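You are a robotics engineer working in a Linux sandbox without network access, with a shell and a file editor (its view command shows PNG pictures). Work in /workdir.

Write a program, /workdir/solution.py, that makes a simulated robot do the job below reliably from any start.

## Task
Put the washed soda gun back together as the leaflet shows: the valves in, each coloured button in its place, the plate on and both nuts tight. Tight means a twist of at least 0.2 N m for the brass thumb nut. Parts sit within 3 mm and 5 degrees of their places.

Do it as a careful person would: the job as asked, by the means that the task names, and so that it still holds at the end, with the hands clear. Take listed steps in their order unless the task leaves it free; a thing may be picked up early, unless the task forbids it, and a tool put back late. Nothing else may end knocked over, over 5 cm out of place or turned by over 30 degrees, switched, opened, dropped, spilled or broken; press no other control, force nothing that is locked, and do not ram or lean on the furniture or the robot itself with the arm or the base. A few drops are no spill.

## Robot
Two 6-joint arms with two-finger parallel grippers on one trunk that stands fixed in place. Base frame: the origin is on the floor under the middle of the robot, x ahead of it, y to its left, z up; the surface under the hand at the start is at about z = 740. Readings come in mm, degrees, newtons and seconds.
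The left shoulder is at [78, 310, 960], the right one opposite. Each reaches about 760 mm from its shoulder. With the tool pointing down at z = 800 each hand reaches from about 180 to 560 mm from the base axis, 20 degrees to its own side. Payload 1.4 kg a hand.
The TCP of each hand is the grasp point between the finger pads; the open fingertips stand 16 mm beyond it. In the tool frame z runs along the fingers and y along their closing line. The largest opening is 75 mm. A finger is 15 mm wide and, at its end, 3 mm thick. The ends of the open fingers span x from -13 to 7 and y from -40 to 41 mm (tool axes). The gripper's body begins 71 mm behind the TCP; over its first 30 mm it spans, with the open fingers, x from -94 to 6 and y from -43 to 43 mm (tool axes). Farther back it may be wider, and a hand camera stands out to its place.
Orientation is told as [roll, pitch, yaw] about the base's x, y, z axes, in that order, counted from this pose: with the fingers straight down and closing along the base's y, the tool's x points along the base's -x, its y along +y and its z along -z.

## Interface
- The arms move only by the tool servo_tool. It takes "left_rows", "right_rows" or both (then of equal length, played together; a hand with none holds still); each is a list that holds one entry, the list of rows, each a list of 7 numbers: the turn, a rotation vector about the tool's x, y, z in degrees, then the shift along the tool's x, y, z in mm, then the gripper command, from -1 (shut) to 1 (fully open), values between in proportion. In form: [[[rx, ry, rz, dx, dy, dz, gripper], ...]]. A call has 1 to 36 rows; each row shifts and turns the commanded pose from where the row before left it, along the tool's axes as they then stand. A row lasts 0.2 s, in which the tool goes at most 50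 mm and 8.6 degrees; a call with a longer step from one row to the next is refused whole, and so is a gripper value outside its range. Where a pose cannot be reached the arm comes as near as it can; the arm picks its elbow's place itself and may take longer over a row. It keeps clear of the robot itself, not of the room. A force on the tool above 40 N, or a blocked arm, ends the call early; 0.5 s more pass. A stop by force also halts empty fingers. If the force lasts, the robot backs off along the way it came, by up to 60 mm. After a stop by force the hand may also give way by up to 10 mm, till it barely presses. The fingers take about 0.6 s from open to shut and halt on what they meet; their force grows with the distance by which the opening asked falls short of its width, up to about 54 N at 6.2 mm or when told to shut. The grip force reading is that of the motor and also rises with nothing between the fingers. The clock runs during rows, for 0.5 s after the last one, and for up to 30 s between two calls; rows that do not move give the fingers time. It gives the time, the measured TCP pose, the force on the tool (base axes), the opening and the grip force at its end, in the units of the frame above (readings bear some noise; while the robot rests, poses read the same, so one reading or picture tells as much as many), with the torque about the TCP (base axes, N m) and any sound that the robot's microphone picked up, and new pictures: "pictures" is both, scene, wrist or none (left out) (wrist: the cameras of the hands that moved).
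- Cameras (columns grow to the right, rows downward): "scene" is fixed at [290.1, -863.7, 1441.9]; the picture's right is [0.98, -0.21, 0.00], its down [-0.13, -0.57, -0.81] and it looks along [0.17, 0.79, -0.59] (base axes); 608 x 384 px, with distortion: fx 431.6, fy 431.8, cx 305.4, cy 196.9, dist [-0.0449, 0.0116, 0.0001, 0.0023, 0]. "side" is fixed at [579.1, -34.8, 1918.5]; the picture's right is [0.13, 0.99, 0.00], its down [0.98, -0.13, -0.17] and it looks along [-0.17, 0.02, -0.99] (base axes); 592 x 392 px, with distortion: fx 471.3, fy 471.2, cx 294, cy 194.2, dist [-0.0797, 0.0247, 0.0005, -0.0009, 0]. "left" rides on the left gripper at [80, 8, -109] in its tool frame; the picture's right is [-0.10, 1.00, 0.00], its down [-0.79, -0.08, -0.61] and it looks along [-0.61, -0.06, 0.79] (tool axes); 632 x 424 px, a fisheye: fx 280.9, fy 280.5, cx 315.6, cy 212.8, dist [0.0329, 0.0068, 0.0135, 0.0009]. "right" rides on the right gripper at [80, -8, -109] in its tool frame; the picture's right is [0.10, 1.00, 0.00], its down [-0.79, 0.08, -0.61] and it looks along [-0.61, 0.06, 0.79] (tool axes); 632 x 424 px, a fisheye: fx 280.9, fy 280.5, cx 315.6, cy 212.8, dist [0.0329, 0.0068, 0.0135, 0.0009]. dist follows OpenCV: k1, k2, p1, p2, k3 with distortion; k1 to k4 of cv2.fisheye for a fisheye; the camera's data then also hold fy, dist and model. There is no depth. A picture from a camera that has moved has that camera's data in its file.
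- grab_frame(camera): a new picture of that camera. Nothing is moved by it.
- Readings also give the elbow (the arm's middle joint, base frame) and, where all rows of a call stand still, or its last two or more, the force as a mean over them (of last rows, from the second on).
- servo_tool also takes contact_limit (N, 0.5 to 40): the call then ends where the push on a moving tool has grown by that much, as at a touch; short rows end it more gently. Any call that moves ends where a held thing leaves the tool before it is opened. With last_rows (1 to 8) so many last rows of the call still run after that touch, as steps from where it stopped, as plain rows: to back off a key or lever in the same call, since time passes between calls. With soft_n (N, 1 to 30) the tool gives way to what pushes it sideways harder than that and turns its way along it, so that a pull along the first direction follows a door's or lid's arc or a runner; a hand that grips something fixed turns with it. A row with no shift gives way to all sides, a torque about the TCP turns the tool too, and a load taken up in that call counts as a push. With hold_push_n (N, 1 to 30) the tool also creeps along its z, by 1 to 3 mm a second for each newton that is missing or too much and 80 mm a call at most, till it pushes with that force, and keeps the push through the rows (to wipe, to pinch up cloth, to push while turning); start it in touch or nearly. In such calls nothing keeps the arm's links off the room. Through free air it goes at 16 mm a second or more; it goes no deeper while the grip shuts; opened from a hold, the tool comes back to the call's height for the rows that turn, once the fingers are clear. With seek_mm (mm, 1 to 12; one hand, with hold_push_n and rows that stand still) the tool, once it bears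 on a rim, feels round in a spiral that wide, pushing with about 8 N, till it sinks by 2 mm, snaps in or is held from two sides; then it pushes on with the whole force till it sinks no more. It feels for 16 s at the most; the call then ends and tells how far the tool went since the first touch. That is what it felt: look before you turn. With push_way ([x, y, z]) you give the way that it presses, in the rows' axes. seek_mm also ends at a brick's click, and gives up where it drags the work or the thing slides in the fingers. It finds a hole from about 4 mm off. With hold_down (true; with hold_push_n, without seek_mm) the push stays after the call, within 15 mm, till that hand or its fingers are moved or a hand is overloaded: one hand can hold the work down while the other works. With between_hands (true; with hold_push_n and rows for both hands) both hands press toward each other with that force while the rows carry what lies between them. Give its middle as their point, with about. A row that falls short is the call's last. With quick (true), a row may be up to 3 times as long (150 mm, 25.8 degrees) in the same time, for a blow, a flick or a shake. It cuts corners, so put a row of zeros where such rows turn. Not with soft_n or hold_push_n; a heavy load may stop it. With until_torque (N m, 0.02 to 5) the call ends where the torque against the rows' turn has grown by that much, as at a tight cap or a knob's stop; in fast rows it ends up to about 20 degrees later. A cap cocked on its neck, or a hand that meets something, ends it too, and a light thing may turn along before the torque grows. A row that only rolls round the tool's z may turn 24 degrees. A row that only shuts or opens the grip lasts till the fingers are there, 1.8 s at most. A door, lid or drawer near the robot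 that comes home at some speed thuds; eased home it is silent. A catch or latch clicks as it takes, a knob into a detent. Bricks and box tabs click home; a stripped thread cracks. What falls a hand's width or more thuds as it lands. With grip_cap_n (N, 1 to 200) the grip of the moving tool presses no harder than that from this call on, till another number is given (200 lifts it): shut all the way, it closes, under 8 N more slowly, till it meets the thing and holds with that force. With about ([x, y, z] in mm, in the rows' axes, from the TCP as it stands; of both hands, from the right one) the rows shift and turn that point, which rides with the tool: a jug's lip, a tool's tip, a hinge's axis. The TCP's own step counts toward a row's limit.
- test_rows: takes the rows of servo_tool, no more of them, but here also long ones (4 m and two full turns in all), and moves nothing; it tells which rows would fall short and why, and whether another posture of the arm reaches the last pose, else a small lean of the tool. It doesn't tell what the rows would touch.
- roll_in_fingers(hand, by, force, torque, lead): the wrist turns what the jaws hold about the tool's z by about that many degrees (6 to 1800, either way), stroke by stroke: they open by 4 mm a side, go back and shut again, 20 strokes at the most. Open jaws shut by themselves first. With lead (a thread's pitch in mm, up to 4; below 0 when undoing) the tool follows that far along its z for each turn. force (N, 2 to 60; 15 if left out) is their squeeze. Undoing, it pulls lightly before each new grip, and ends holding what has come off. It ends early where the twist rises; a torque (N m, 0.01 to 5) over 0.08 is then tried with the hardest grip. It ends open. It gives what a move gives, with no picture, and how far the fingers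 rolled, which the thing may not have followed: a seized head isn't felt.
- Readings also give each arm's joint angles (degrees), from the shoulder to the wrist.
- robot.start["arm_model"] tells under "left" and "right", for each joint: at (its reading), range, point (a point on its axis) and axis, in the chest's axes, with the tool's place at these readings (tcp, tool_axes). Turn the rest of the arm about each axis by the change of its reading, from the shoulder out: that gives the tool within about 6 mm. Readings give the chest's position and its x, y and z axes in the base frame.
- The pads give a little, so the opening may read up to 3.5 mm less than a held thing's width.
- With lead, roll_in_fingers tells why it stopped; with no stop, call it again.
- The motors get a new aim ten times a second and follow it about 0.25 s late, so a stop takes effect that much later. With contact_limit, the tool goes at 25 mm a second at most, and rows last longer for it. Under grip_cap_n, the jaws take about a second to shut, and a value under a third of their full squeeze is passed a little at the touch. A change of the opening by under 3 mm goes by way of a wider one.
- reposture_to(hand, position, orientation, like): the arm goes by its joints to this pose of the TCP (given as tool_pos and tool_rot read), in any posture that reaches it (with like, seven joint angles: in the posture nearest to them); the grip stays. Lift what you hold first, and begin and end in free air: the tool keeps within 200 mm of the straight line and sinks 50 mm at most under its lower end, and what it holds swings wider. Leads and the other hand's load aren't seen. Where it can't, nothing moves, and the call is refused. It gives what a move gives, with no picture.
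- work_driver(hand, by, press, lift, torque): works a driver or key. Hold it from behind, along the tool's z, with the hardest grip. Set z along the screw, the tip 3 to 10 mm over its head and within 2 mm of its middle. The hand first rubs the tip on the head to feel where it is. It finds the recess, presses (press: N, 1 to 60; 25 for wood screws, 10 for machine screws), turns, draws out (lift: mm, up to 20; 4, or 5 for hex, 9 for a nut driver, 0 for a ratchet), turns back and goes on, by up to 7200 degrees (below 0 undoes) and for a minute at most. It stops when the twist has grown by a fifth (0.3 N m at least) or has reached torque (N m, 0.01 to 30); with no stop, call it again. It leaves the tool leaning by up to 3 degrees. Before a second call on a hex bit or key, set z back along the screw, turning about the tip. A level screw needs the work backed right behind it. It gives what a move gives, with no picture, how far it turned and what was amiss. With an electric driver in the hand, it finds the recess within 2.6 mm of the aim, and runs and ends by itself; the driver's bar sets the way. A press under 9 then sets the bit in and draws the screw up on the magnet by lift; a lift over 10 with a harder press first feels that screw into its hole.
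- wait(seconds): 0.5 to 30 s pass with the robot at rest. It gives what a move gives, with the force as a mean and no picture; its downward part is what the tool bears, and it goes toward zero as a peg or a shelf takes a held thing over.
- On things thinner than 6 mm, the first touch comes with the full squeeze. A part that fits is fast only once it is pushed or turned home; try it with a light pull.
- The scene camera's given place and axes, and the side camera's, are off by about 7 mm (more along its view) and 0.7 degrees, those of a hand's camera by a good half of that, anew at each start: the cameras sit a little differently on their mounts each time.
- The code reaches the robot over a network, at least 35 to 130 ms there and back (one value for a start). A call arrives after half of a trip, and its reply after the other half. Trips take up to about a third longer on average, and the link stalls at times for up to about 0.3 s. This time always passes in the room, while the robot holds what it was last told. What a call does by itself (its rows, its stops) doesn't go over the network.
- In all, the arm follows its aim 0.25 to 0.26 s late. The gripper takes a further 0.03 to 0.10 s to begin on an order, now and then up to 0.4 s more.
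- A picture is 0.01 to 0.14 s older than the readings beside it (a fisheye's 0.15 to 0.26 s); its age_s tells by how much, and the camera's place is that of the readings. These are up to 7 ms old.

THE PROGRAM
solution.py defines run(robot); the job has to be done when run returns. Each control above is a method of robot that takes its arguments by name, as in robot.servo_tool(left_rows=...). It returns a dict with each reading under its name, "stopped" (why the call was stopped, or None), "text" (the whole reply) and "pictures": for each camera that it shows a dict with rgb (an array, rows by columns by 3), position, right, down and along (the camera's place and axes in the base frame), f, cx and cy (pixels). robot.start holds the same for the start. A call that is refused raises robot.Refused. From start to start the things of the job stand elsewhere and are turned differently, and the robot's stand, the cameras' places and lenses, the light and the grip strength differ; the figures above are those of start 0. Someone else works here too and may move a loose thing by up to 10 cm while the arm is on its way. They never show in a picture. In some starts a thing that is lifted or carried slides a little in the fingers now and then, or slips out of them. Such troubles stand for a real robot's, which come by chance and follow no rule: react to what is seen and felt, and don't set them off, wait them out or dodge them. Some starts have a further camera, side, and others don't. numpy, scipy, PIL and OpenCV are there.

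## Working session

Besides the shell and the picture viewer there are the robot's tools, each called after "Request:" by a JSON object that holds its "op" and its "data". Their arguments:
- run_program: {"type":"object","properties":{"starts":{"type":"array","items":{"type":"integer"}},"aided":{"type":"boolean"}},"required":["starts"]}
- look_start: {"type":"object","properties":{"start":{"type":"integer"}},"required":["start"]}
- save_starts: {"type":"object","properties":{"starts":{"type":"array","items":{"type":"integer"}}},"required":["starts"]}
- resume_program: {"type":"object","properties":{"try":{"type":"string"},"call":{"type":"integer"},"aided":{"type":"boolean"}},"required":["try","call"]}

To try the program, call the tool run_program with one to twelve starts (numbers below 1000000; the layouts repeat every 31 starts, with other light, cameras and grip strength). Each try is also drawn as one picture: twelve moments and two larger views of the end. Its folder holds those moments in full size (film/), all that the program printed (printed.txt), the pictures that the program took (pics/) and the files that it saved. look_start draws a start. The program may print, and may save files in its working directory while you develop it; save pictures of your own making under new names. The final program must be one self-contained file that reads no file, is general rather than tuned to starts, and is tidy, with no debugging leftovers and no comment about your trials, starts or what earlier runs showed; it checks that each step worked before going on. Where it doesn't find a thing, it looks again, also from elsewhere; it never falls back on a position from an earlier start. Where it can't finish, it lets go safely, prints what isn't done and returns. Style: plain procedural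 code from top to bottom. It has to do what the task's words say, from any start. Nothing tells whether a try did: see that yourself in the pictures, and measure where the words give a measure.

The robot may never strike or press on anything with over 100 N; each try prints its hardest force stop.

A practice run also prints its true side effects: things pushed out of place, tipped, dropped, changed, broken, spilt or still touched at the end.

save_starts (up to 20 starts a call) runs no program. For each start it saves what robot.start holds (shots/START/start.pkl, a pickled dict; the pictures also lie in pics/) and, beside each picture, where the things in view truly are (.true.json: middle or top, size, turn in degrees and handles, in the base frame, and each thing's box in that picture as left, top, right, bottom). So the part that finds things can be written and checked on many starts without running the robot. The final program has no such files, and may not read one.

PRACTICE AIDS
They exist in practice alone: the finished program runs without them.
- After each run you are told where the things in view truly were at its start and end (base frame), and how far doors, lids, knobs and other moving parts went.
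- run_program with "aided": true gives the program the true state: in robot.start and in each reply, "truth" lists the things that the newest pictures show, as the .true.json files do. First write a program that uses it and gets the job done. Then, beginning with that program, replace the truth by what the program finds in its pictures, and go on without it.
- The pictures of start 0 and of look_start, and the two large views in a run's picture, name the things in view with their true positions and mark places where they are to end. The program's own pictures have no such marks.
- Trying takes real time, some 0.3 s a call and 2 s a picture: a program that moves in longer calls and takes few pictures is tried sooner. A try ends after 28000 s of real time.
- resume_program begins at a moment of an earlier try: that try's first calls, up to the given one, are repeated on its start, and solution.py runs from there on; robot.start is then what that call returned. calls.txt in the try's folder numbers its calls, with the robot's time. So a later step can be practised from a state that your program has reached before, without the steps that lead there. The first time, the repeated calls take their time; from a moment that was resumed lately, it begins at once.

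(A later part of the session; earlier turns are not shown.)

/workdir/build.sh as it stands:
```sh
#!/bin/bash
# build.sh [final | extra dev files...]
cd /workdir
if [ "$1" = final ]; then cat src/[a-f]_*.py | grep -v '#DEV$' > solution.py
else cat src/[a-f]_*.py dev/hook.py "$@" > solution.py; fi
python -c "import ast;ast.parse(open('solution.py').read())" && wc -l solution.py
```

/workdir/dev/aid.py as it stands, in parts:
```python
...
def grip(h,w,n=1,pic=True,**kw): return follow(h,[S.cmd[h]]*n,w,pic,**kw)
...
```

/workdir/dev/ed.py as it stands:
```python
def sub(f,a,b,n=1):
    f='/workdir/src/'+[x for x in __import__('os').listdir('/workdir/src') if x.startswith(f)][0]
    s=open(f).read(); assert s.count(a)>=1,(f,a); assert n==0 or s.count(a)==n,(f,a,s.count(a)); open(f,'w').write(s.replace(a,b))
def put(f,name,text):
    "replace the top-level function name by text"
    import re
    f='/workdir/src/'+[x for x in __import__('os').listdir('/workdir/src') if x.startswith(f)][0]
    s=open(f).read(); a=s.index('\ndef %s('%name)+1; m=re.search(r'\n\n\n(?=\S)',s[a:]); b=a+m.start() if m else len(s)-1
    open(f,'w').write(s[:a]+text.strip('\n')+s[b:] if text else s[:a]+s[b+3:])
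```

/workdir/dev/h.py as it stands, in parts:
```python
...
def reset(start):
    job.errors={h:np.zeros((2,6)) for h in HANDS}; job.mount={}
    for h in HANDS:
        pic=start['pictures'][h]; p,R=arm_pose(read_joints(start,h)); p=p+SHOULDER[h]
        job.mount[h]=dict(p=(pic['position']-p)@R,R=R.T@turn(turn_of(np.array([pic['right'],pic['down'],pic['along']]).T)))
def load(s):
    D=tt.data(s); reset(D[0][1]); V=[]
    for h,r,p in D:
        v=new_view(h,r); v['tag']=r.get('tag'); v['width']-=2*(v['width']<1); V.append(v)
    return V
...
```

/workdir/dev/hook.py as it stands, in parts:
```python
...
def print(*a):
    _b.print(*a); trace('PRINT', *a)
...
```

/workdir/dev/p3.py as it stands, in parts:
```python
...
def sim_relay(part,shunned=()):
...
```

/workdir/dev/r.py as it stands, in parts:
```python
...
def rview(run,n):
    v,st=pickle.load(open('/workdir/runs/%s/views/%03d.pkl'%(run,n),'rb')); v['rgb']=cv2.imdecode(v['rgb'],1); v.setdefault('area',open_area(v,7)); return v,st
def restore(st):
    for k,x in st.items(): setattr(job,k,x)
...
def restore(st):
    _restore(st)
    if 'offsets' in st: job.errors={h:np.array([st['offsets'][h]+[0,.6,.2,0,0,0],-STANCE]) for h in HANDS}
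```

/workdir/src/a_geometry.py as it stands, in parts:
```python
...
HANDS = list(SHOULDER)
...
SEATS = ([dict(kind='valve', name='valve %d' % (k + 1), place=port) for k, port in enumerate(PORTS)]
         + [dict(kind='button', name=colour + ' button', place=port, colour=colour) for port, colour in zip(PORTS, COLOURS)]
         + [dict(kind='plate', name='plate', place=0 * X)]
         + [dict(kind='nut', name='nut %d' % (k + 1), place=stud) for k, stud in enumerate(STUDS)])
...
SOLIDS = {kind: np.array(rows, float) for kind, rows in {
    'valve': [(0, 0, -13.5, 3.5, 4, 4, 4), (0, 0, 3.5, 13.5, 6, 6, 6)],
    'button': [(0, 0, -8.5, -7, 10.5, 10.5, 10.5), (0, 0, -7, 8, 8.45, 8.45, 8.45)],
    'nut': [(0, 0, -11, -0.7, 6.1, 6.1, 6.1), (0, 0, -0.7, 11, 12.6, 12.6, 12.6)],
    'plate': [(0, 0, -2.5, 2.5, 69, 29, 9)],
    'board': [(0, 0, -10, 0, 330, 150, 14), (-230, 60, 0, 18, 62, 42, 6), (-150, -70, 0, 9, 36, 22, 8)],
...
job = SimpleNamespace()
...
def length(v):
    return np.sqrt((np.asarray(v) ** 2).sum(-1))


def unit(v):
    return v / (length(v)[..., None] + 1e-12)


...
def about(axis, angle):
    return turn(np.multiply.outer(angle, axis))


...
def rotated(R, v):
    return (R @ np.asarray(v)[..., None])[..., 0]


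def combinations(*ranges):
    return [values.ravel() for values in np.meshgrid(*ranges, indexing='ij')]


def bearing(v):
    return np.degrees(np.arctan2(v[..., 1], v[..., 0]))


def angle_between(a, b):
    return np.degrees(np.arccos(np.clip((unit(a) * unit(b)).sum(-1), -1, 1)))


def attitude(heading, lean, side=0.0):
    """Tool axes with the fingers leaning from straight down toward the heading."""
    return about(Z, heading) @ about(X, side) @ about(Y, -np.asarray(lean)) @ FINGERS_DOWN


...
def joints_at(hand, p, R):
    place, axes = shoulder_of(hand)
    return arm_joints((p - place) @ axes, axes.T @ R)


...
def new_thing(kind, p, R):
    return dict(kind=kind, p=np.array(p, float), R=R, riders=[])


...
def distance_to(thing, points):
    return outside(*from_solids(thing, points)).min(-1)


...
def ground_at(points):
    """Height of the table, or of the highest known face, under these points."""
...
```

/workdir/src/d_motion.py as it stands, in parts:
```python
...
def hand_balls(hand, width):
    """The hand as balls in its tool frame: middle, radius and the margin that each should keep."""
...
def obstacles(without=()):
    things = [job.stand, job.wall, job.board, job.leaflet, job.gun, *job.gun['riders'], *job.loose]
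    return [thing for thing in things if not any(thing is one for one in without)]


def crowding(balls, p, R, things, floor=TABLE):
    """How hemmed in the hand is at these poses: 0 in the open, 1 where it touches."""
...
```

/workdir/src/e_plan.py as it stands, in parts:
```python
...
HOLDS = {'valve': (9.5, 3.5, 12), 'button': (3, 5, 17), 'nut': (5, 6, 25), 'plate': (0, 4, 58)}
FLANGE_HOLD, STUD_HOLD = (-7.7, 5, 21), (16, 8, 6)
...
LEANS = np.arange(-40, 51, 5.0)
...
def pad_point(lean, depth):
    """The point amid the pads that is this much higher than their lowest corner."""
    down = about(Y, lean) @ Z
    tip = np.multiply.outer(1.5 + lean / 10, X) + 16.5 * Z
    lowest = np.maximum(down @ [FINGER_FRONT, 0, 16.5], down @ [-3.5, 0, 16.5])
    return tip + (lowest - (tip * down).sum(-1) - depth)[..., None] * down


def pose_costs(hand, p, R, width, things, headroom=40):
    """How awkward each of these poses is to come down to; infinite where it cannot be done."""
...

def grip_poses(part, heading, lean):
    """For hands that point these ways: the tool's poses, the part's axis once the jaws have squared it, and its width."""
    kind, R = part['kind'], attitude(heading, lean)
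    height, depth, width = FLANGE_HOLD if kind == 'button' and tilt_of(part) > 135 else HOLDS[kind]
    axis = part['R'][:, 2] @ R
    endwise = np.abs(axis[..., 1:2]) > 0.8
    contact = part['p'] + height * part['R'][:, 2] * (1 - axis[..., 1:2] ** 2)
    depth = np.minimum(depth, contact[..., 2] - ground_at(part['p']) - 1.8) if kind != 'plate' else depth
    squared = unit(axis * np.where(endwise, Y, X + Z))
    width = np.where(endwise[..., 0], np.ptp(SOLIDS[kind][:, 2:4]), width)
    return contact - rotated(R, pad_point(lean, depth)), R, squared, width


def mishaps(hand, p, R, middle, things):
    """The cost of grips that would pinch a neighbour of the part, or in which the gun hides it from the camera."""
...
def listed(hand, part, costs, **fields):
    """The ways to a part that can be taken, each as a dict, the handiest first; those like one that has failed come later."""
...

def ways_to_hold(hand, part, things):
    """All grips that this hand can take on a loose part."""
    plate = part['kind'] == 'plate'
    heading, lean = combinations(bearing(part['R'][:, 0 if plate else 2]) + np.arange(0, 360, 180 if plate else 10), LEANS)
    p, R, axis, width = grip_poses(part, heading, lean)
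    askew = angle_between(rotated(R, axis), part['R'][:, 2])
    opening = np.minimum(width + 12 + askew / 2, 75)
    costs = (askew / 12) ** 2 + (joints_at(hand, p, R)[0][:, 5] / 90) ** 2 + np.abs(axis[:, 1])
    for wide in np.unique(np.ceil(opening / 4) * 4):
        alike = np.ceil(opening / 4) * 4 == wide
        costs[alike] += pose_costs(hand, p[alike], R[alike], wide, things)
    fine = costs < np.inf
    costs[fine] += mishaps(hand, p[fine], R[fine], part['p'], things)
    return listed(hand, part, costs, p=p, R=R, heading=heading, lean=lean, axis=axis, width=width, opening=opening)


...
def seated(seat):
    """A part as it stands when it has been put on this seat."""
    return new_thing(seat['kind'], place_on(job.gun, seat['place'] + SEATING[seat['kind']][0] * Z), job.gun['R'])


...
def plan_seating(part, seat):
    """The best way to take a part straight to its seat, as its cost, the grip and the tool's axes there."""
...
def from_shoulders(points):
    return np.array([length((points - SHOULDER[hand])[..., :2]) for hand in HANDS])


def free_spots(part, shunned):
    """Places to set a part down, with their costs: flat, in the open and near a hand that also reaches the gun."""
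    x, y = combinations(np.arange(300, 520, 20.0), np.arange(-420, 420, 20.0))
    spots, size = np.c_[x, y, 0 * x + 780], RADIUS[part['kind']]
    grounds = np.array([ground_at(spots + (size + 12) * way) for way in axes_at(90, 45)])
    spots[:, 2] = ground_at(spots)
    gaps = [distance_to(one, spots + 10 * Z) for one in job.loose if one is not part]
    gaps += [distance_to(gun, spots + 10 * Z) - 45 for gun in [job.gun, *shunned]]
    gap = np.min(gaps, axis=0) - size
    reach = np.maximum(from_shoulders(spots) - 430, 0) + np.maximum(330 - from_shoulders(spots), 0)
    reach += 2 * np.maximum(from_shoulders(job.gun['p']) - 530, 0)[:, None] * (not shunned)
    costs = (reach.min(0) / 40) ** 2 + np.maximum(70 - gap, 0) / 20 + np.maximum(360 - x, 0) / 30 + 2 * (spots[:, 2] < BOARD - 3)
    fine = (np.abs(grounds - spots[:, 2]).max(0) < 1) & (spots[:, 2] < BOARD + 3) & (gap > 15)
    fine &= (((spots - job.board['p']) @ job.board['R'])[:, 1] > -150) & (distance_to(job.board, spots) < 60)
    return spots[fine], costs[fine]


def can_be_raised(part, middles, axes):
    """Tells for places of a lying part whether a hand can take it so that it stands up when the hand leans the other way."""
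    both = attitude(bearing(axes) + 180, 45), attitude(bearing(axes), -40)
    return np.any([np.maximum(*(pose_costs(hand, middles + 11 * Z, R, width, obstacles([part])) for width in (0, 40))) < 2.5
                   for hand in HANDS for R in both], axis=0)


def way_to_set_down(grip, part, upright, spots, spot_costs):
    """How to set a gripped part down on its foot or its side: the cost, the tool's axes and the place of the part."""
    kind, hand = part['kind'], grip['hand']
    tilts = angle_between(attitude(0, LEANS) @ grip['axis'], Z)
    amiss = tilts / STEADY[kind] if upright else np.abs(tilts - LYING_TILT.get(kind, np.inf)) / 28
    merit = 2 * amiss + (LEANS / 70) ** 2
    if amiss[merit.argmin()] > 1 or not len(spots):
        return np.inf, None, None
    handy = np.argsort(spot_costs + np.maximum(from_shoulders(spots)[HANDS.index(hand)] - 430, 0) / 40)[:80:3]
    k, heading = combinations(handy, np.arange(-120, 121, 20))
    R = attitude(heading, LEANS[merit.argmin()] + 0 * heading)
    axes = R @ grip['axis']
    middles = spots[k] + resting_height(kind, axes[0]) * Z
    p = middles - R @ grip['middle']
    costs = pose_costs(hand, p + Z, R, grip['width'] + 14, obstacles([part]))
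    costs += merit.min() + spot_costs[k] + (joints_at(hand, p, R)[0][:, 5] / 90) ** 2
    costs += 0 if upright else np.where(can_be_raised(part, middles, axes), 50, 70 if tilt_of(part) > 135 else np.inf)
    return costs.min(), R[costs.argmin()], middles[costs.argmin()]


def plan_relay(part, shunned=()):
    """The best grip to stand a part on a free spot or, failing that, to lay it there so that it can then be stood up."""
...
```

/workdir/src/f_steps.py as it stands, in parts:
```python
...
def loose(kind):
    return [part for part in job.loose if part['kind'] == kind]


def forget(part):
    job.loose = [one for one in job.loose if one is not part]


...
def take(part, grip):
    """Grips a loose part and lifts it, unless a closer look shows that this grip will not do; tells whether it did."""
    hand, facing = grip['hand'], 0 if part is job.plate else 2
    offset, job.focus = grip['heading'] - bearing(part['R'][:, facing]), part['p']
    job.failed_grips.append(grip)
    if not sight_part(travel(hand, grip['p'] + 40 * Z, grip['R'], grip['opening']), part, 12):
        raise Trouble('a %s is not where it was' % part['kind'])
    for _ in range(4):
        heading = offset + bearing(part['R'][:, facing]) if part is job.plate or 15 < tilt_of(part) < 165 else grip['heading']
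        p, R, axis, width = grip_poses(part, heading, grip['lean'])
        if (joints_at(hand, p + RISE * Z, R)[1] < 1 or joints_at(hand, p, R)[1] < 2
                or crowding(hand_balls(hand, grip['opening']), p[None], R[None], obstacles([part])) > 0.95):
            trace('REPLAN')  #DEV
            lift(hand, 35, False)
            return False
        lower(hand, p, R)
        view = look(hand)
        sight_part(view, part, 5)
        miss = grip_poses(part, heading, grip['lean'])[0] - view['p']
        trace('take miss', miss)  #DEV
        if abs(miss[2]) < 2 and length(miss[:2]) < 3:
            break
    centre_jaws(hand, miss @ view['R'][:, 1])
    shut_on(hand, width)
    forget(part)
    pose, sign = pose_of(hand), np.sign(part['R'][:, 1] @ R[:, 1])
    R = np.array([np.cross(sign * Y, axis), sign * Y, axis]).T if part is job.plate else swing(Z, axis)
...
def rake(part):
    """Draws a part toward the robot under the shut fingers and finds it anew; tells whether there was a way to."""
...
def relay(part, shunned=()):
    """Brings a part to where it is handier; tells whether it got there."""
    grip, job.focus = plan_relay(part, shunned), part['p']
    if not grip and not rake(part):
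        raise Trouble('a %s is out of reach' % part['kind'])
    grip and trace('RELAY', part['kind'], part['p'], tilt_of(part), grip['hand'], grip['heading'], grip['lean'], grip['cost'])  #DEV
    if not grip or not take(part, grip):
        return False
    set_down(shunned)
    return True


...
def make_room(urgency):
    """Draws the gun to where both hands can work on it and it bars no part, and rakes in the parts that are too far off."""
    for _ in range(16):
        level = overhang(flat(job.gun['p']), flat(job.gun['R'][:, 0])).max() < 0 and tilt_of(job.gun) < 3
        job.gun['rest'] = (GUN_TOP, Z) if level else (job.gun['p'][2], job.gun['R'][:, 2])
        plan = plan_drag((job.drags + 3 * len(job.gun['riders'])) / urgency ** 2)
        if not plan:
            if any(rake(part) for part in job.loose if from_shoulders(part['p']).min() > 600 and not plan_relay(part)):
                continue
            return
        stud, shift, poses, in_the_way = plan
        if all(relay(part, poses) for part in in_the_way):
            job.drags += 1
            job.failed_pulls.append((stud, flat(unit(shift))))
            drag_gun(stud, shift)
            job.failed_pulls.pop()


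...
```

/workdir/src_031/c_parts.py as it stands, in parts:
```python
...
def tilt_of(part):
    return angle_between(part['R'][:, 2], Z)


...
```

```bash
cd /workdir/dev; cat ed.py; cp -r ../src ../src_033; python - <<'E'
from ed import *
put('e','grip_poses','''def grip_poses(part, heading, lean, bank):
    """For hands that point these ways: the tool's poses, the part's axis once the jaws have squared it, and its width."""
    kind, R = part['kind'], attitude(heading, lean, bank)
    height, depth, width = FLANGE_HOLD if kind == 'button' and tilt_of(part) > 135 else HOLDS[kind]
    axis = part['R'][:, 2] @ R
    endwise = np.abs(axis[..., 1:2]) > 0.8
    contact = part['p'] + height * part['R'][:, 2] * (1 - axis[..., 1:2] ** 2)
    squared = unit(axis * np.where(endwise, Y, X + Z))
    width = np.where(endwise[..., 0], np.ptp(SOLIDS[kind][:, 2:4]), width)
    if kind != 'plate':
        depth = np.minimum(depth, contact[..., 2] - ground_at(part['p']) - np.maximum(1.8, 0.6 + (width / 2 + 8) * np.abs(R[..., 2, 1])))
    return contact - rotated(R, pad_point(lean, depth)), R, squared, width
''')
put('e','ways_to_hold','''def ways_to_hold(hand, part, things, banks=(0,)):
    """All grips that this hand can take on a loose part; for a toppled one that has no other, the jaws are banked about it."""
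    plate = part['kind'] == 'plate'
    heading, lean, bank = combinations(bearing(part['R'][:, 0 if plate else 2]) + np.arange(0, 360, 180 if plate else 10), LEANS, banks)
    p, R, axis, width = grip_poses(part, heading, lean, bank)
    askew = angle_between(rotated(R, axis), part['R'][:, 2])
    opening = np.minimum(width + np.where(bank, 8 + askew / 3, 12 + askew / 2), 75)
    costs = (askew / 12) ** 2 + (bank / 9) ** 2 + (joints_at(hand, p, R)[0][:, 5] / 90) ** 2 + np.abs(axis[:, 1])
    for wide in np.unique(np.ceil(opening / 2) * 2):
        alike = np.ceil(opening / 2) * 2 == wide
        costs[alike] += pose_costs(hand, p[alike], R[alike], wide, things)
    fine = costs < np.inf
    costs[fine] += mishaps(hand, p[fine], R[fine], part['p'], things)
    if costs.min() > 8 and banks == (0,) and 15 < tilt_of(part) < 165 and not plate:
        return ways_to_hold(hand, part, things, (-20, -13, 0, 13, 20))
    return listed(hand, part, costs, p=p, R=R, heading=heading, lean=lean, bank=bank, axis=axis, width=width, opening=opening)
''')
sub('a','''def attitude(heading, lean, side=0.0):
    """Tool axes with the fingers leaning from straight down toward the heading."""
    return about(Z, heading) @ about(X, side) @''','''def attitude(heading, lean, bank=0.0):
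    """Tool axes with the fingers leaning from straight down toward the heading, and banked about the heading."""
    return about(Z, heading) @ about(X, bank) @''')
sub('f',"grip_poses(part, heading, grip['lean'])\n","grip_poses(part, heading, grip['lean'], grip['bank'])\n")
sub('f',"grip_poses(part, heading, grip['lean'])[0]","grip_poses(part, heading, grip['lean'], grip['bank'])[0]")
sub('f',"grip['hand'], grip['heading'], grip['lean'], grip['cost'])  #DEV\n    if not grip or not take","grip['hand'], grip['heading'], grip['lean'], grip['bank'], grip['cost'])  #DEV\n    if not grip or not take")
E
cat > p6.py <<'E'
from r import *
for run,n,pos in (('033_start27',52,(653,88)),('033_start21',101,(683,80)),('033_start27',75,(643,93))):
    v,st=rview(run,n); reset(pickle.load(open("/workdir/shots/0/start.pkl","rb"))); restore(st); job.failed_grips=[]; job.stand=new_thing("stand",900*Z,np.eye(3))
    part=min(job.loose,key=lambda p:length(p['p'][:2]-pos)); print(run,part['p'],bearing(part['R'][:,2])); t0=time.time()
    for g in ways_to_hold('left',part,obstacles([part]))[:8]: print('  ',round(g['heading']),g['lean'],g['bank'],round(g['cost'],1),round(g['opening']),joints_at('left',g['p'],g['R'])[1].round(1),g['middle'])
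    g=plan_relay(part); print(g and (g['heading'],g['lean'],g['bank'],g['cost']),time.time()-t0)
E
python p6.py
```

```text
def sub(f,a,b,n=1):
    f='/workdir/src/'+[x for x in __import__('os').listdir('/workdir/src') if x.startswith(f)][0]
    s=open(f).read(); assert s.count(a)>=1,(f,a); assert n==0 or s.count(a)==n,(f,a,s.count(a)); open(f,'w').write(s.replace(a,b))
def put(f,name,text):
    "replace the top-level function name by text"
    import re
    f='/workdir/src/'+[x for x in __import__('os').listdir('/workdir/src') if x.startswith(f)][0]
    s=open(f).read(); a=s.index('\ndef %s('%name)+1; m=re.search(r'\n\n\n(?=\S)',s[a:]); b=a+m.start() if m else len(s)-1
    open(f,'w').write(s[:a]+text.strip('\n')+s[b:] if text else s[:a]+s[b+3:])
033_start27 [653.26  88.26 745.7 ] 5.413100804473862
   5 35.0 -13 5.5 20 10.9 [12.13  0.23 10.22]
   5 35.0 -20 5.9 21 22.0 [13.04  0.35 11.54]
   15 35.0 -20 6.9 24 26.4 [12.32  1.81 11.38]
   15 35.0 -13 6.9 24 10.6 [11.53  1.76 10.21]
   355 35.0 -20 7.3 22 14.0 [13.13 -1.17 12.15]
   15 30.0 -20 10.3 24 10.2 [12.31  1.81 12.16]
   355 35.0 -13 10.5 23 8.0 [12.06 -1.34 10.71]
(np.float64(5.413100804473862), np.float64(35.0), np.int64(-13), np.float64(5.507271191573826)) 0.38253068923950195
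033_start21 [683.36  79.99 745.35] 6.912783333432976
   7 40.0 -13 5.5 20 10.6 [12.14  0.23  9.73]
   17 40.0 -13 11.2 24 7.5 [11.54  1.76  9.77]
None 0.25533628463745117
033_start27 [642.85  92.88 745.52] 83.71508934286985
None 0.2877497673034668
```

```bash
cd /workdir/dev; cat > p7.py <<'E'
from r import *
v,st=rview('033_start21',101); reset(pickle.load(open("/workdir/shots/0/start.pkl","rb"))); restore(st); job.failed_grips=[]; job.stand=new_thing("stand",900*Z,np.eye(3))
part=min(job.loose,key=lambda p:length(p['p'][:2]-(683,80)))
print([(p['kind'],p['p'][:2].round().tolist()) for p in job.loose], job.gun['p'], job.board['p'])
spots,c=free_spots(part,()); o=np.argsort(c); print([(spots[k].round().tolist(),c[k].round(1)) for k in o])
g=ways_to_hold('left',part,obstacles([part]))[0]
tilts = angle_between(attitude(0, LEANS) @ g['axis'], Z); print(tilts)
print(way_to_set_down(g,part,False,spots,c))
for b in range(-120,121,20):
    ax=np.tile(about(Z,b)@about(Y,84)@Z,(len(spots),1)); print(b,can_be_raised(part,spots+5*Z,ax).sum())
E
python p7.py
```

```text
[('plate', [446.0, 82.0]), ('valve', [640.0, 145.0]), ('valve', [452.0, 192.0]), ('valve', [520.0, 148.0]), ('valve', [527.0, 237.0]), ('button', [661.0, -218.0]), ('valve', [398.0, -60.0]), ('button', [402.0, 223.0]), ('button', [400.0, -18.0]), ('nut', [441.0, -59.0]), ('button', [441.0, 320.0]), ('button', [500.0, 202.0]), ('button', [399.0, 181.0]), ('valve', [683.0, 80.0])] [ 447.97 -202.13  837.15] [520.11 -66.9  749.98]
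[([460.0, -20.0, 750.0], np.float64(4.8)), ([480.0, -20.0, 750.0], np.float64(6.0)), ([500.0, -20.0, 750.0], np.float64(7.6)), ([500.0, 0.0, 750.0], np.float64(9.3)), ([400.0, 300.0, 740.0], np.float64(31.8)), ([480.0, 300.0, 740.0], np.float64(31.9)), ([400.0, 320.0, 740.0], np.float64(32.0)), ([380.0, 300.0, 740.0], np.float64(33.5)), ([500.0, 300.0, 740.0], np.float64(33.6)), ([500.0, 320.0, 740.0], np.float64(33.9))]
[163.96 158.96 153.96 148.96 143.96 138.96 133.96 128.96 123.96 118.96 113.96 108.96 103.96  98.96  93.96  88.96  83.96  78.96  73.96]
(np.float64(inf), array([[ 0.38,  0.87, -0.32],
       [ 0.66, -0.5 , -0.56],
       [-0.64,  0.  , -0.77]]), array([460.  , -20.  , 755.56]))
-120 0
-100 0
-80 0
-60 0
-40 0
-20 0
0 0
20 0
40 0
60 0
80 0
100 0
120 0
```

```bash
cd /workdir; cat mont.py | head -20; rm -f v/a.png; python - <<'E'
import cv2,numpy as np,os
ims=[]
for s in (0,4,21,27,13,19):
    f='shots/%d/pics/000_side.png'%s
    if not os.path.exists(f): f='shots/%d/pics/000_scene.png'%s
    im=cv2.resize(cv2.imread(f),(600,390)); cv2.putText(im,str(s),(2,14),0,.5,(0,0,255)); ims.append(im)
cv2.imwrite('v/a.png',np.vstack([np.hstack(ims[i:i+2]) for i in (0,2,4)]))
E
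```

```text
import sys, cv2, numpy as np
def mont(files,cols,out,scale=1.0,labels=None):
    ims=[cv2.imread(f) if isinstance(f,str) else f for f in files]
    h=max(i.shape[0] for i in ims); w=max(i.shape[1] for i in ims)
    rows=(len(ims)+cols-1)//cols
    M=np.zeros((rows*h,cols*w,3),np.uint8)
    for k,i in enumerate(ims):
        r,c=divmod(k,cols); M[r*h:r*h+i.shape[0],c*w:c*w+i.shape[1]]=i
        if labels: cv2.putText(M,str(labels[k]),(c*w+3,r*h+14),0,0.5,(0,255,0),1)
    if scale!=1: M=cv2.resize(M,None,fx=scale,fy=scale,interpolation=cv2.INTER_AREA if scale<1 else cv2.INTER_CUBIC)
    cv2.imwrite(out,M)
```

View /workdir/v/a.png

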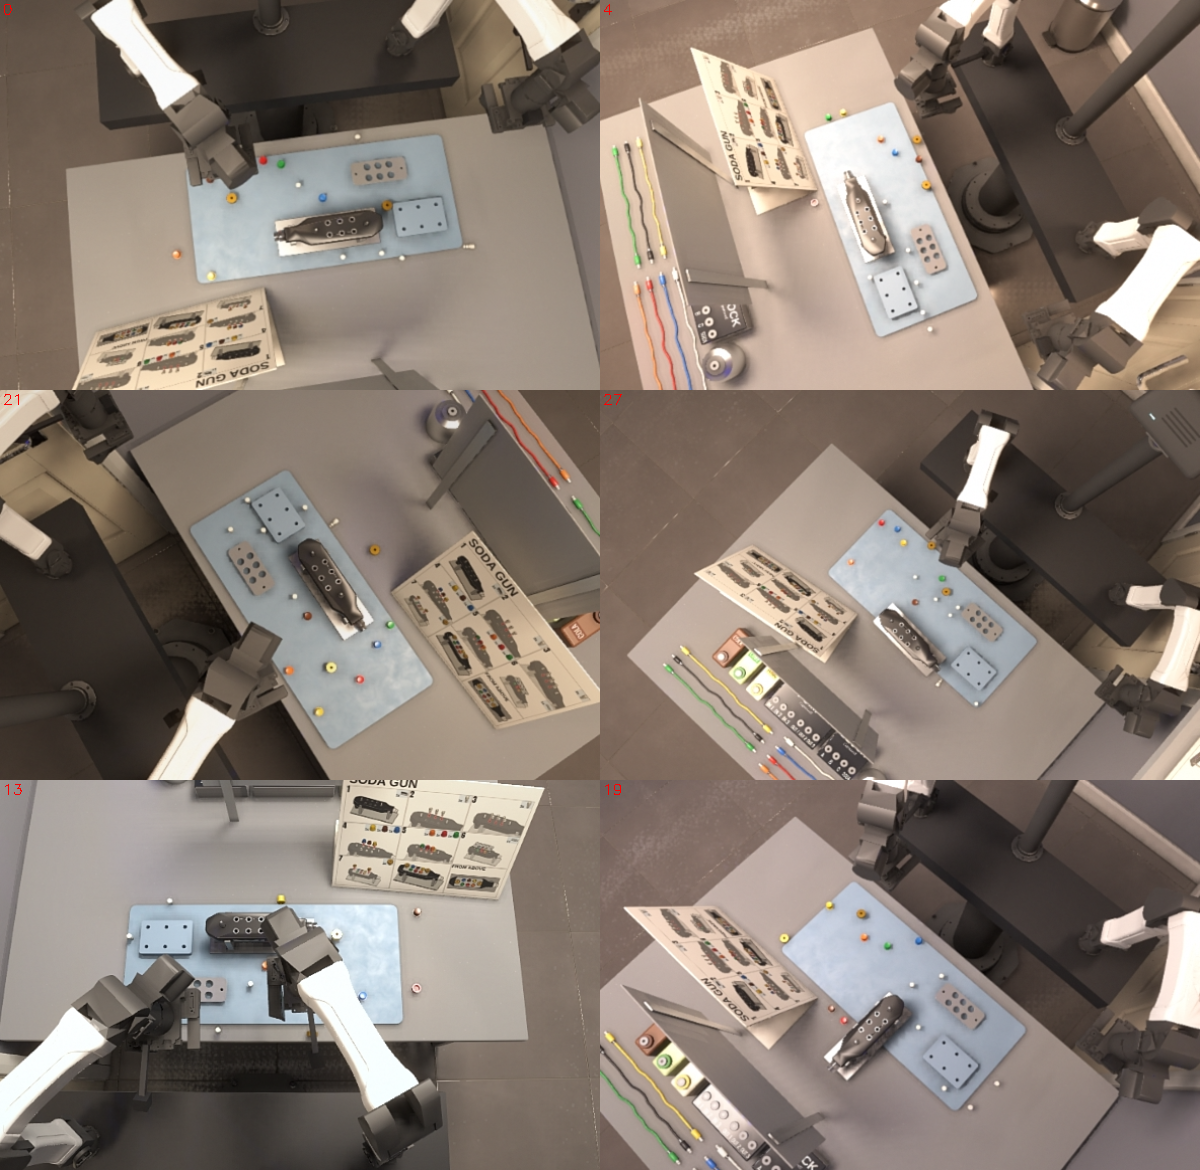

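```bash
cd /workdir/dev; python - <<'E'
from ed import *
sub('e',"np.arange(-420, 420, 20.0))","np.arange(-500, 501, 20.0))")
sub('e',"(distance_to(job.board, spots) < 60)","(distance_to(job.board, spots) < 115)")
sub('e',"/ 40)[:80:3]","/ 40)[:80 if upright else 150:3]")
E
cat > p8.py <<'E'
from r import *
from p3 import sim_relay
import sys
for a in sys.argv[1:]:
    run,n=a.split(':'); v,st=rview(run,int(n)); reset(pickle.load(open("/workdir/shots/0/start.pkl","rb"))); restore(st); job.failed_grips=[]; job.stand=new_thing("stand",900*Z,np.eye(3))
    job.loose=[job.plate if p['kind']=='plate' else p for p in job.loose]
    for seat in SEATS:
            C=loose(seat['kind'])
            if not C: continue
            part=min(C,key=lambda p:from_shoulders(p['p']).min()+3*tilt_of(p))
            for i in range(5):
                cost,grip,R=plan_seating(part,seat)
                if grip: break
                a=part['p'].round(),round(tilt_of(part)); t0=time.time()
                if not sim_relay(part): break
                print('  relay',*a,'->',part['p'].round(),round(tilt_of(part)),round(bearing(part['R'][:,2])),round(time.time()-t0,1))
            print(seat['name'],grip and (grip['hand'],grip['lean'],round(cost,1)))
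            forget(part); part.update(seated(seat),seat=seat); job.gun['riders'].append(part)
E
python p8.py 033_start21:101 033_start27:52
```

```text
  relay [452. 192. 763.] 0 -> [ 400. -500.  754.] 0 0 0.8
valve 1 ('right', np.float64(10.0), np.float64(0.5))
valve 2 ('right', np.float64(10.0), np.float64(0.5))
  relay [527. 237. 763.] 0 -> [460. -20. 763.] 0 0 0.6
valve 3 ('right', np.float64(15.0), np.float64(0.6))
  relay [520. 148. 763.] 0 -> [ 400. -500.  754.] 0 0 0.6
valve 4 ('right', np.float64(10.0), np.float64(0.4))
  relay [640. 145. 763.] 0 -> [460. -20. 763.] 0 0 0.3
valve 5 ('right', np.float64(15.0), np.float64(0.5))
valve 6 None
  relay [402. 223. 758.] 0 -> [ 400. -500.  748.] 0 0 0.8
blue button ('right', np.float64(10.0), np.float64(0.5))
brown button ('right', np.float64(30.0), np.float64(3.0))
  relay [441. 320. 748.] 0 -> [460. -20. 758.] 0 0 0.8
yellow button ('right', np.float64(15.0), np.float64(0.6))
green button ('right', np.float64(10.0), np.float64(0.4))
  relay [500. 202. 758.] 0 -> [400. -20. 758.] 0 0 1.0
red button ('right', np.float64(10.0), np.float64(0.4))
  relay [ 661. -218.  759.] 0 -> [ 400. -500.  748.] 0 0 0.3
orange button ('right', np.float64(10.0), np.float64(0.3))
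plate ('right', np.float64(25.0), np.float64(3.9))
nut 1 ('right', np.float64(10.0), np.float64(0.9))
valve 1 ('right', np.float64(30.0), np.float64(3.0))
  relay [481. 201. 763.] 0 -> [380. -60. 763.] 0 0 1.2
valve 2 ('right', np.float64(10.0), np.float64(0.4))
valve 3 ('right', np.float64(15.0), np.float64(0.6))
valve 4 ('right', np.float64(10.0), np.float64(0.6))
  relay [621. 216. 763.] 0 -> [380. -60. 763.] 0 0 0.5
valve 5 ('right', np.float64(10.0), np.float64(0.5))
  costly relay valve [653.  88. 746.] 84 left 5 35.0 5.5
  relay [653.  88. 746.] 84 -> [440. 200. 756.] 84 60 0.7
  relay [440. 200. 756.] 84 -> [380. -60. 763.] 0 0 0.5
valve 6 ('right', np.float64(15.0), np.float64(0.6))
blue button ('right', np.float64(10.0), np.float64(0.3))
brown button ('right', np.float64(10.0), np.float64(0.4))
yellow button ('right', np.float64(10.0), np.float64(0.5))
green button ('right', np.float64(30.0), np.float64(3.5))
red button ('right', np.float64(10.0), np.float64(0.5))
orange button ('right', np.float64(15.0), np.float64(0.7))
plate ('right', np.float64(15.0), np.float64(1.0))
nut 1 ('right', np.float64(10.0), np.float64(0.4))
nut 2 ('right', np.float64(25.0), np.float64(2.9))
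```

```bash
cd /workdir/dev; cat > p7.py <<'E'
from r import *
v,st=rview('033_start21',101); reset(pickle.load(open("/workdir/shots/0/start.pkl","rb"))); restore(st); job.failed_grips=[]; job.stand=new_thing("stand",900*Z,np.eye(3))
part=min(job.loose,key=lambda p:length(p['p'][:2]-(683,80)))
job.loose=[p for p in job.loose if p['kind']!='valve' or p is part]
spots,c=free_spots(part,()); o=np.argsort(c); print([(spots[k].round().tolist(),c[k].round(1).item()) for k in o])
g=ways_to_hold('left',part,obstacles([part]))[0]
print(way_to_set_down(g,part,False,spots,c))
for b in range(-180,180,20):
    ax=np.tile(about(Z,b)@about(Y,84)@Z,(len(spots),1)); ok=can_be_raised(part,spots+5.5*Z,ax); print(b,spots[ok][:,:2].astype(int).tolist()[:12])
for hand in HANDS:
  for sp in ((400,360),(480,360),(440,380)):
    for b in (-60,-30,0,30,60,90):
        R=attitude(np.array([b]),np.array([-40])); p=np.array([[*sp,756.5]])
        if hand=='left': print(sp,b,joints_at(hand,p,R)[0].round(),joints_at(hand,p,R)[1].round(),joints_at(hand,p+40*Z,R)[1].round(),[crowding(hand_balls(hand,w),p,R,obstacles([part])).round(2) for w in (0,40)])
E
python p7.py
```

```text
[([400.0, -500.0, 740.0], 2.0), ([420.0, -500.0, 740.0], 2.0), ([440.0, -500.0, 740.0], 2.0), ([460.0, -480.0, 740.0], 2.1), ([400.0, -480.0, 740.0], 2.2), ([460.0, -500.0, 740.0], 2.2), ([440.0, -480.0, 740.0], 2.2), ([420.0, -480.0, 740.0], 2.3), ([480.0, -480.0, 740.0], 2.5), ([480.0, -500.0, 740.0], 2.8), ([380.0, -460.0, 740.0], 2.8), ([460.0, -460.0, 740.0], 3.1), ([400.0, -460.0, 740.0], 3.1), ([480.0, -460.0, 740.0], 3.2), ([440.0, -460.0, 740.0], 3.2), ([420.0, -460.0, 740.0], 3.3), ([500.0, -480.0, 740.0], 3.3), ([500.0, -460.0, 740.0], 3.7), ([380.0, -440.0, 740.0], 3.7), ([500.0, -500.0, 740.0], 3.8), ([480.0, -440.0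, 740.0], 4.0), ([460.0, -440.0, 740.0], 4.1), ([400.0, -440.0, 740.0], 4.1), ([440.0, -440.0, 740.0], 4.2), ([420.0, -440.0, 740.0], 4.3), ([500.0, -440.0, 740.0], 4.4), ([460.0, -20.0, 750.0], 4.8), ([480.0, -20.0, 750.0], 6.0), ([500.0, -20.0, 750.0], 7.6), ([500.0, 0.0, 750.0], 9.3), ([440.0, 200.0, 750.0], 27.0), ([500.0, 160.0, 750.0], 29.4), ([460.0, 220.0, 750.0], 29.8), ([460.0, 200.0, 750.0], 30.0), ([400.0, 360.0, 740.0], 31.2), ([480.0, 360.0, 740.0], 31.3), ([380.0, 360.0, 740.0], 31.6), ([400.0, 300.0, 740.0], 31.8), ([400.0, 340.0, 740.0], 31.8), ([420.0, 360.0, 740.0], 31.8), ([460.0, 360.0, 740.0], 31.8), ([480.0, 300.0, 740.0], 31.9), ([480.0, 340.0, 740.0], 31.9), ([400.0, 320.0, 740.0], 32.0), ([440.0, 360.0, 740.0], 32.0), ([380.0, 340.0, 740.0], 32.8), ([380.0, 320.0, 740.0], 33.5), ([380.0, 300.0, 740.0], 33.5), ([500.0, 300.0, 740.0], 33.6), ([500.0, 320.0, 740.0], 33.9), ([500.0, 340.0, 740.0], 34.1), ([500.0, 360.0, 740.0], 34.3), ([360.0, 360.0, 740.0], 36.2)]
(np.float64(inf), array([[ 0.38,  0.87, -0.32],
       [ 0.66, -0.5 , -0.56],
       [-0.64,  0.  , -0.77]]), array([460.  , -20.  , 755.56]))
-180 []
-160 []
-140 [[380, -460], [380, -440], [400, -500], [400, -480], [400, -460], [400, -440], [420, -500], [420, -480], [420, -460], [420, -440], [440, -500], [440, -480]]
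-120 [[380, -460], [380, -440], [400, -500], [400, -480], [400, -460], [400, -440], [420, -500], [420, -480], [420, -460], [420, -440], [440, -500], [440, -480]]
-100 [[380, -460], [380, -440], [400, -480], [400, -460], [400, -440], [420, -460], [420, -440], [440, -460], [440, -440], [460, -440]]
-80 []
-60 []
-40 []
-20 []
0 []
20 []
40 []
60 []
80 []
100 [[460, 200], [460, 220]]
120 [[380, 300], [400, 300]]
140 []
160 []
(400, 360) -60 [[-9. 62. 84. 63. 30. 44.]] [25.] [20.] [array([1.47]), array([1.02])]
(400, 360) -30 [[-1. 75. 57. 85. 18. 23.]] [3.] [-1.] [array([1.47]), array([0.67])]
(400, 360) 0 [[ 7. 85. 36. 99.  5.  5.]] [-11.] [-15.] [array([0.67]), array([1.3])]
(400, 360) 30 [[ 16.  83.  42.  96.  -9. -11.]] [-8.] [-12.] [array([0.67]), array([0.67])]
(400, 360) 60 [[ 24.  71.  65.  79. -22. -29.]] [9.] [5.] [array([2.67]), array([2.67])]
(400, 360) 90 [[ 31.  58.  93.  54. -33. -52.]] [34.] [28.] [array([3.92]), array([3.92])]
(480, 360) -60 [[-7. 82. 41. 85. 31. 45.]] [3.] [-1.] [array([1.02]), array([1.02])]
(480, 360) -30 [[ -1.  95.  14. 108.  18.  23.]] [-43.] [-42.] [array([0.67]), array([0.71])]
(480, 360) 0 [[  6.  95.  14. 112.   4.   5.]] [-69.] [-67.] [array([0.67]), array([0.67])]
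(480, 360) 30 [[ 14.  95.  14. 111. -10. -13.]] [-62.] [-60.] [array([0.67]), array([0.67])]
(480, 360) 60 [[ 21.  95.  14. 105. -24. -32.]] [-21.] [-21.] [array([2.58]), array([2.58])]
(480, 360) 90 [[ 26.  70.  65.  66. -35. -58.]] [22.] [18.] [array([3.83]), array([3.83])]
(440, 380) -60 [[-5. 69. 69. 70. 32. 47.]] [18.] [14.] [array([0.86]), array([1.16])]
(440, 380) -30 [[  1.  96.  14. 107.  19.  25.]] [-19.] [-24.] [array([0.67]), array([0.67])]
(440, 380) 0 [[  9.  96.  14. 111.   6.   7.]] [-32.] [-30.] [array([0.67]), array([0.67])]
(440, 380) 30 [[ 17.  96.  14. 111.  -8. -10.]] [-29.] [-27.] [array([0.67]), array([0.67])]
(440, 380) 60 [[ 25.  87.  32.  97. -22. -29.]] [-9.] [-12.] [array([3.53]), array([3.53])]
(440, 380) 90 [[ 31.  65.  76.  63. -33. -52.]] [25.] [20.] [array([4.78]), array([4.78])]
```

```bash
cd /workdir/dev; python - <<'E'
from ed import *
sub('e',"""    costs += 0 if upright else np.where(can_be_raised(part, middles, axes), 50, 70 if tilt_of(part) > 135 else np.inf)
""","""    if not upright:
        gains_anyway = tilt_of(part) > 135 or from_shoulders(part['p']).min() > 530
        costs += np.where(can_be_raised(part, middles, axes), 50, 70 if gains_anyway else np.inf)
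""")
E
python p8.py 033_start21:101 | grep -B6 'valve 6'; (python p3.py 0 3 4 5 8 10 13 > ../v/p3a.txt & python p3.py 21 24 25 26 27 28 > ../v/p3b.txt; wait); cat ../v/p3a.txt ../v/p3b.txt | cut -c1-260; nproc
```

```text
  relay [640. 145. 763.] 0 -> [460. -20. 763.] 0 0 0.3
valve 5 ('right', np.float64(15.0), np.float64(0.5))
  costly relay valve [683.  80. 745.] 84 left 7 40.0 5.5
  relay [683.  80. 745.] 84 -> [460. -20. 756.] 84 -40 0.3
  relay [460. -20. 756.] 84 -> [ 400. -480.  746.] 84 -100 4.9
  relay [ 400. -480.  746.] 84 -> [ 400. -500.  754.] 0 0 0.3
valve 6 ('right', np.float64(10.0), np.float64(0.4))
0 22s drags [(1, 100, 2)] gun [430.  31.] -120 relays 4 l15 r20 l15 l15 l20 r15 l25 l15 l15 l15 r15 r15 l0 l20 l15 
3 24s drags [(1, 180, 4), (0, 110, 2)] gun [423. -12.] -92 relays 10 l15 l15 l20 l15 l30 l15 r15 l15 l20 r20 r15 r10 l15 l15 r15 
4 14s drags [(1, 220, 3), ('rake', 'right', 50, np.float64(0.4))] gun [419.  -8.] -159 relays 5 r15 l15 l15 l15 l15 r15 r15 r10 r15 r15 r15 l20 r25 l15 
  costly relay button [626.  41. 750.] 95 left 353 40.0 4.2
5 12s drags [(1, 110, 0)] gun [460. -69.] -121 relays 2 r15 r15 l30 l25 l25 l25 r15 r15 r10 r15 r15 l25 r20 r20 r10 
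8 20s drags [(1, 140, 2)] gun [449. -53.] -127 relays 4 l25 l25 r15 l20 l20 l25 r15 r15 r15 r15 r20 l20 r30 r20 r15 
10 24s drags [(0, 130, 4)] gun [439.  24.] 7 relays 6 l10 l15 l20 r15 l20 l30 r15 l15 r25 r15 r25 r30 l15 r15 r30 
13 28s drags [(1, 199, 3)] gun [ 458. -199.] -113 relays 12 r20 r10 r10 r10 r10 r10 r15 r10 r10 r20 r10 r10 r20 r15 r10 
  costly relay nut [660. -25. 751.] 0 right 0 45.0 5.4
21 38s drags [(1, 140, 4), ('rake', 'right', 55, np.float64(2.4)), ('rake', 'right', 45, np.float64(3.0)), ('rake', 'left', 60, np.float64(3.3)), ('rake', 'left', 45, np.float64(14.2)), (1, 50, 1), ('rake', 'left', 45, np.float64(0.6))] gun [ 483. -172.] -116 
24 26s drags [(0, 170, 3)] gun [430.  34.] -10 relays 5 l10 l15 l15 r30 l30 l30!16 r15 r20 l15 r15 r20 l15 l15 r15 r25 
  costly relay valve [609. 339. 752.] 44 left 114 -35.0 13.5
25 13s drags [(0, 240, 2), (0, 40, 0)] gun [420. -29.] 0 relays 5 l15 l15 l20 l15 l20 l20 l15 r15 r15 r10 r20 r30 l20 r10 r20 
26 16s drags [(1, 100, 1)] gun [442.  32.] -121 relays 8 l15 l15 l15 l20 l15 l15 l15 r20 r15 r25 r25 l15 l-5!7 r30 r15 
27 20s drags [(0, 180, 3)] gun [ 458. -164.] 47 relays 7 r30 r10 r15 r10 r10 r15 r10 r10 r10 r25 r10 r15 r15 r10 r20 
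28 8s drags [(0, 40, 0)] gun [460.  50.] -81 relays 1 l15 l15 l20 l20 r30 l15 l15 l20 l20 r25 r20 l30 l15 r30 r20 
2
```

```bash
cd /workdir/dev; python - <<'E'
from ed import *
sub('f',"""            if any(rake(part) for part in job.loose if from_shoulders(part['p']).min() > 600 and not plan_relay(part)):
""","""            far = [part for part in job.loose if from_shoulders(part['p']).min() > 600]
            if any(rake(part) for part in far if not any(ways_to_hold(hand, part, obstacles(job.loose)) for hand in HANDS)):
""")
E
cd ..; grep -E 'PRINT|look round|FOUND' runs/033_start21/log.txt | awk '$1+0>720' | cut -c1-150 | head -70
```

```text
722/190 look round [616.28 214.52 760.04] 0.3 ('left', np.float64(187.2008934601124))
724/190 look round [789.79 113.71 750.  ] 0.06 ('left', np.float64(298.3715249269021))
726/190 look round [789.79 113.71 750.  ] 0.02 ('left', np.float64(298.3979420509109))
728/191 look round [616.28 214.52 760.04] 0.01 ('left', np.float64(184.878471277069))
728/194 FOUND valve [784.31 112.22 745.56] tilt 83.45 2.89 0.35 [ 0.03  0.04 -0.05]
728/199 PRINT valve 1: a valve is out of reach
759/204 look round [599.77 221.96 760.  ] 1.0 ('left', np.float64(189.00728396516604))
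761/204 look round [493.54 202.53 760.  ] 0.12 ('left', np.float64(183.11410074655956))
764/204 look round [672.75 236.9  750.  ] 0.12 ('left', np.float64(189.82338961578398))
767/204 look round [599.77 221.96 760.  ] 0.05 ('left', np.float64(179.02516106786283))
767/206 FOUND valve [527.12 236.82 763.42] tilt 0.01 -68.99 0.83 [ 0.03  0.07 -0.15]
767/206 FOUND valve [520.04 146.02 763.48] tilt 0.0 -91.55 0.81 [-0.02  0.01 -0.52]
767/206 FOUND button [498.8  199.59 758.46] tilt 0.01 -141.25 0.73 [0.55 0.72 0.09]
767/206 FOUND valve [639.17 144.82 763.42] tilt 0.0 -111.57 0.7 [-0.08 -0.04 -0.36]
776/212 look round [666.02 143.71 750.  ] 0.2 ('left', np.float64(188.99758945018814))
778/212 look round [617.45 166.53 760.03] 0.05 ('left', np.float64(181.08791130424186))
781/213 look round [491.35 292.5  750.  ] 0.03 ('left', np.float64(181.99619323943617))
782/213 look round [492.08 262.51 760.01] 0.02 ('left', np.float64(182.82737050610967))
793/221 look round [641.89 272.16 750.  ] 0.01 ('left', np.float64(192.32912224462913))
803/221 look round [646.41  86.21 760.03] 0.0 ('right', np.float64(234.8968091665504))
811/221 look round [463.55 201.8  759.99] 0.0 ('left', np.float64(187.28225901873017))
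814/222 look round [700.56 327.6  750.  ] 0.0 ('left', np.float64(235.2574219907088))
823/228 look round [646.41  86.21 760.03] 0.0 ('left', np.float64(181.8314075312972))
826/229 look round [700.56 327.6  750.  ] 0.0 ('left', np.float64(188.77211443269005))
829/229 look round [537.94 227.62 760.02] 0.0 ('left', np.float64(181.7814966213248))
832/229 look round [616.42  85.48 760.02] 0.0 ('left', np.float64(182.9280735712739))
846/241 look round [784.31 112.22 760.  ] 0.02 ('left', np.float64(293.91372791353626))
848/241 look round [784.31 112.22 760.  ] 0.0 ('left', np.float64(293.9109825292062))
850/242 look round [769.3  -30.83 750.  ] 0.0 ('left', np.float64(297.944636093319))
850/242 look round [829.28 -29.37 750.  ] 0.0 None
855/245 look round [789.86 110.71 750.  ] 0.01 ('left', np.float64(294.27093865106514))
857/246 look round [789.86 110.71 750.  ] 0.0 ('left', np.float64(294.36093319324027))
857/246 look round [799.29 -30.1  750.  ] 0.0 None
858/246 look round [789.86 110.71 750.  ] 0.0 ('left', np.float64(294.405453277271))
863/249 look round [789.86 110.71 750.  ] 0.0 ('left', np.float64(294.5391166389584))
863/249 look round [829.28 -29.37 750.  ] 0.0 None
864/249 look round [789.86 110.71 750.  ] 0.0 ('left', np.float64(294.5400091153702))
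866/249 look round [769.3  -30.83 750.  ] 0.0 ('left', np.float64(297.6736726047281))
872/254 look round [789.86 110.71 750.  ] 0.0 ('left', np.float64(293.17513656177266))
872/254 look round [829.28 -29.37 750.  ] 0.0 None
874/254 look round [789.86 110.71 750.  ] 0.0 ('left', np.float64(293.3086866379352))
874/254 look round [799.29 -30.1  750.  ] 0.0 None
895/268 look round [ 477.41 -368.03  759.93] 0.12 ('right', np.float64(188.81287265469638))
898/269 look round [ 443.77 -218.81  765.3 ] 0.11 ('right', np.float64(187.5761946074583))
901/269 look round [ 505.21 -277.33  759.95] 0.11 ('right', np.float64(189.38290905892782))
904/270 look round [ 388.17 -400.21  750.  ] 0.15 ('right', np.float64(187.9474619676025))
908/270 look round [ 381.6  -130.29  759.93] 0.1 ('right', np.float64(186.57230794971287))
912/271 look round [ 532.29 -156.64  759.97] 0.09 ('right', np.float64(187.69274956519493))
915/271 look round [ 354.53 -250.99  750.  ] 0.09 ('right', np.float64(188.67679433641965))
919/271 look round [ 686.62 -332.93  750.  ] 0.06 ('right', np.float64(192.269834870601))
923/272 look round [350.15 -71.04 750.  ] 0.07 ('right', np.float64(187.29375342196056))
925/272 look round [ 441.58 -128.83  764.47] 0.07 ('right', np.float64(230.49223575907254))
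954/296 look round [ 488.24 -319.75  765.84] 0.44 ('right', np.float64(190.08223736574132))
956/296 look round [ 484.96 -184.79  764.6 ] 0.19 ('right', np.float64(188.0099074873711))
958/296 look round [ 481.59 -292.91  765.65] 0.09 ('right', np.float64(227.09566950333667))
961/297 look round [ 497.68 -337.53  765.92] 0.07 ('right', np.float64(187.7273946790931))
984/318 look round [ 447.73 -134.69  764.47] 0.22 ('right', np.float64(230.8400544182136))
987/318 look round [ 481.59 -292.91  765.65] 0.21 ('right', np.float64(187.45216370168725))
990/318 look round [ 447.73 -134.69  764.47] 0.08 ('right', np.float64(231.0787539369034))
992/318 look round [ 481.59 -292.91  765.65] 0.08 ('right', np.float64(187.88156483592883))
1012/336 look round [ 447.73 -134.69  764.47] 0.24 ('right', np.float64(230.58233418245524))
1015/337 look round [ 481.59 -292.91  765.65] 0.22 ('right', np.float64(186.9895716180705))
1018/337 look round [ 447.73 -134.69  764.47] 0.09 ('right', np.float64(231.12108740815944))
1018/337 look round [ 850.99 -181.89  750.  ] 0.11 None
1136/393 PRINT capped 0
```

```bash
cd /workdir; ./build.sh
```

```text
2087 solution.py
```

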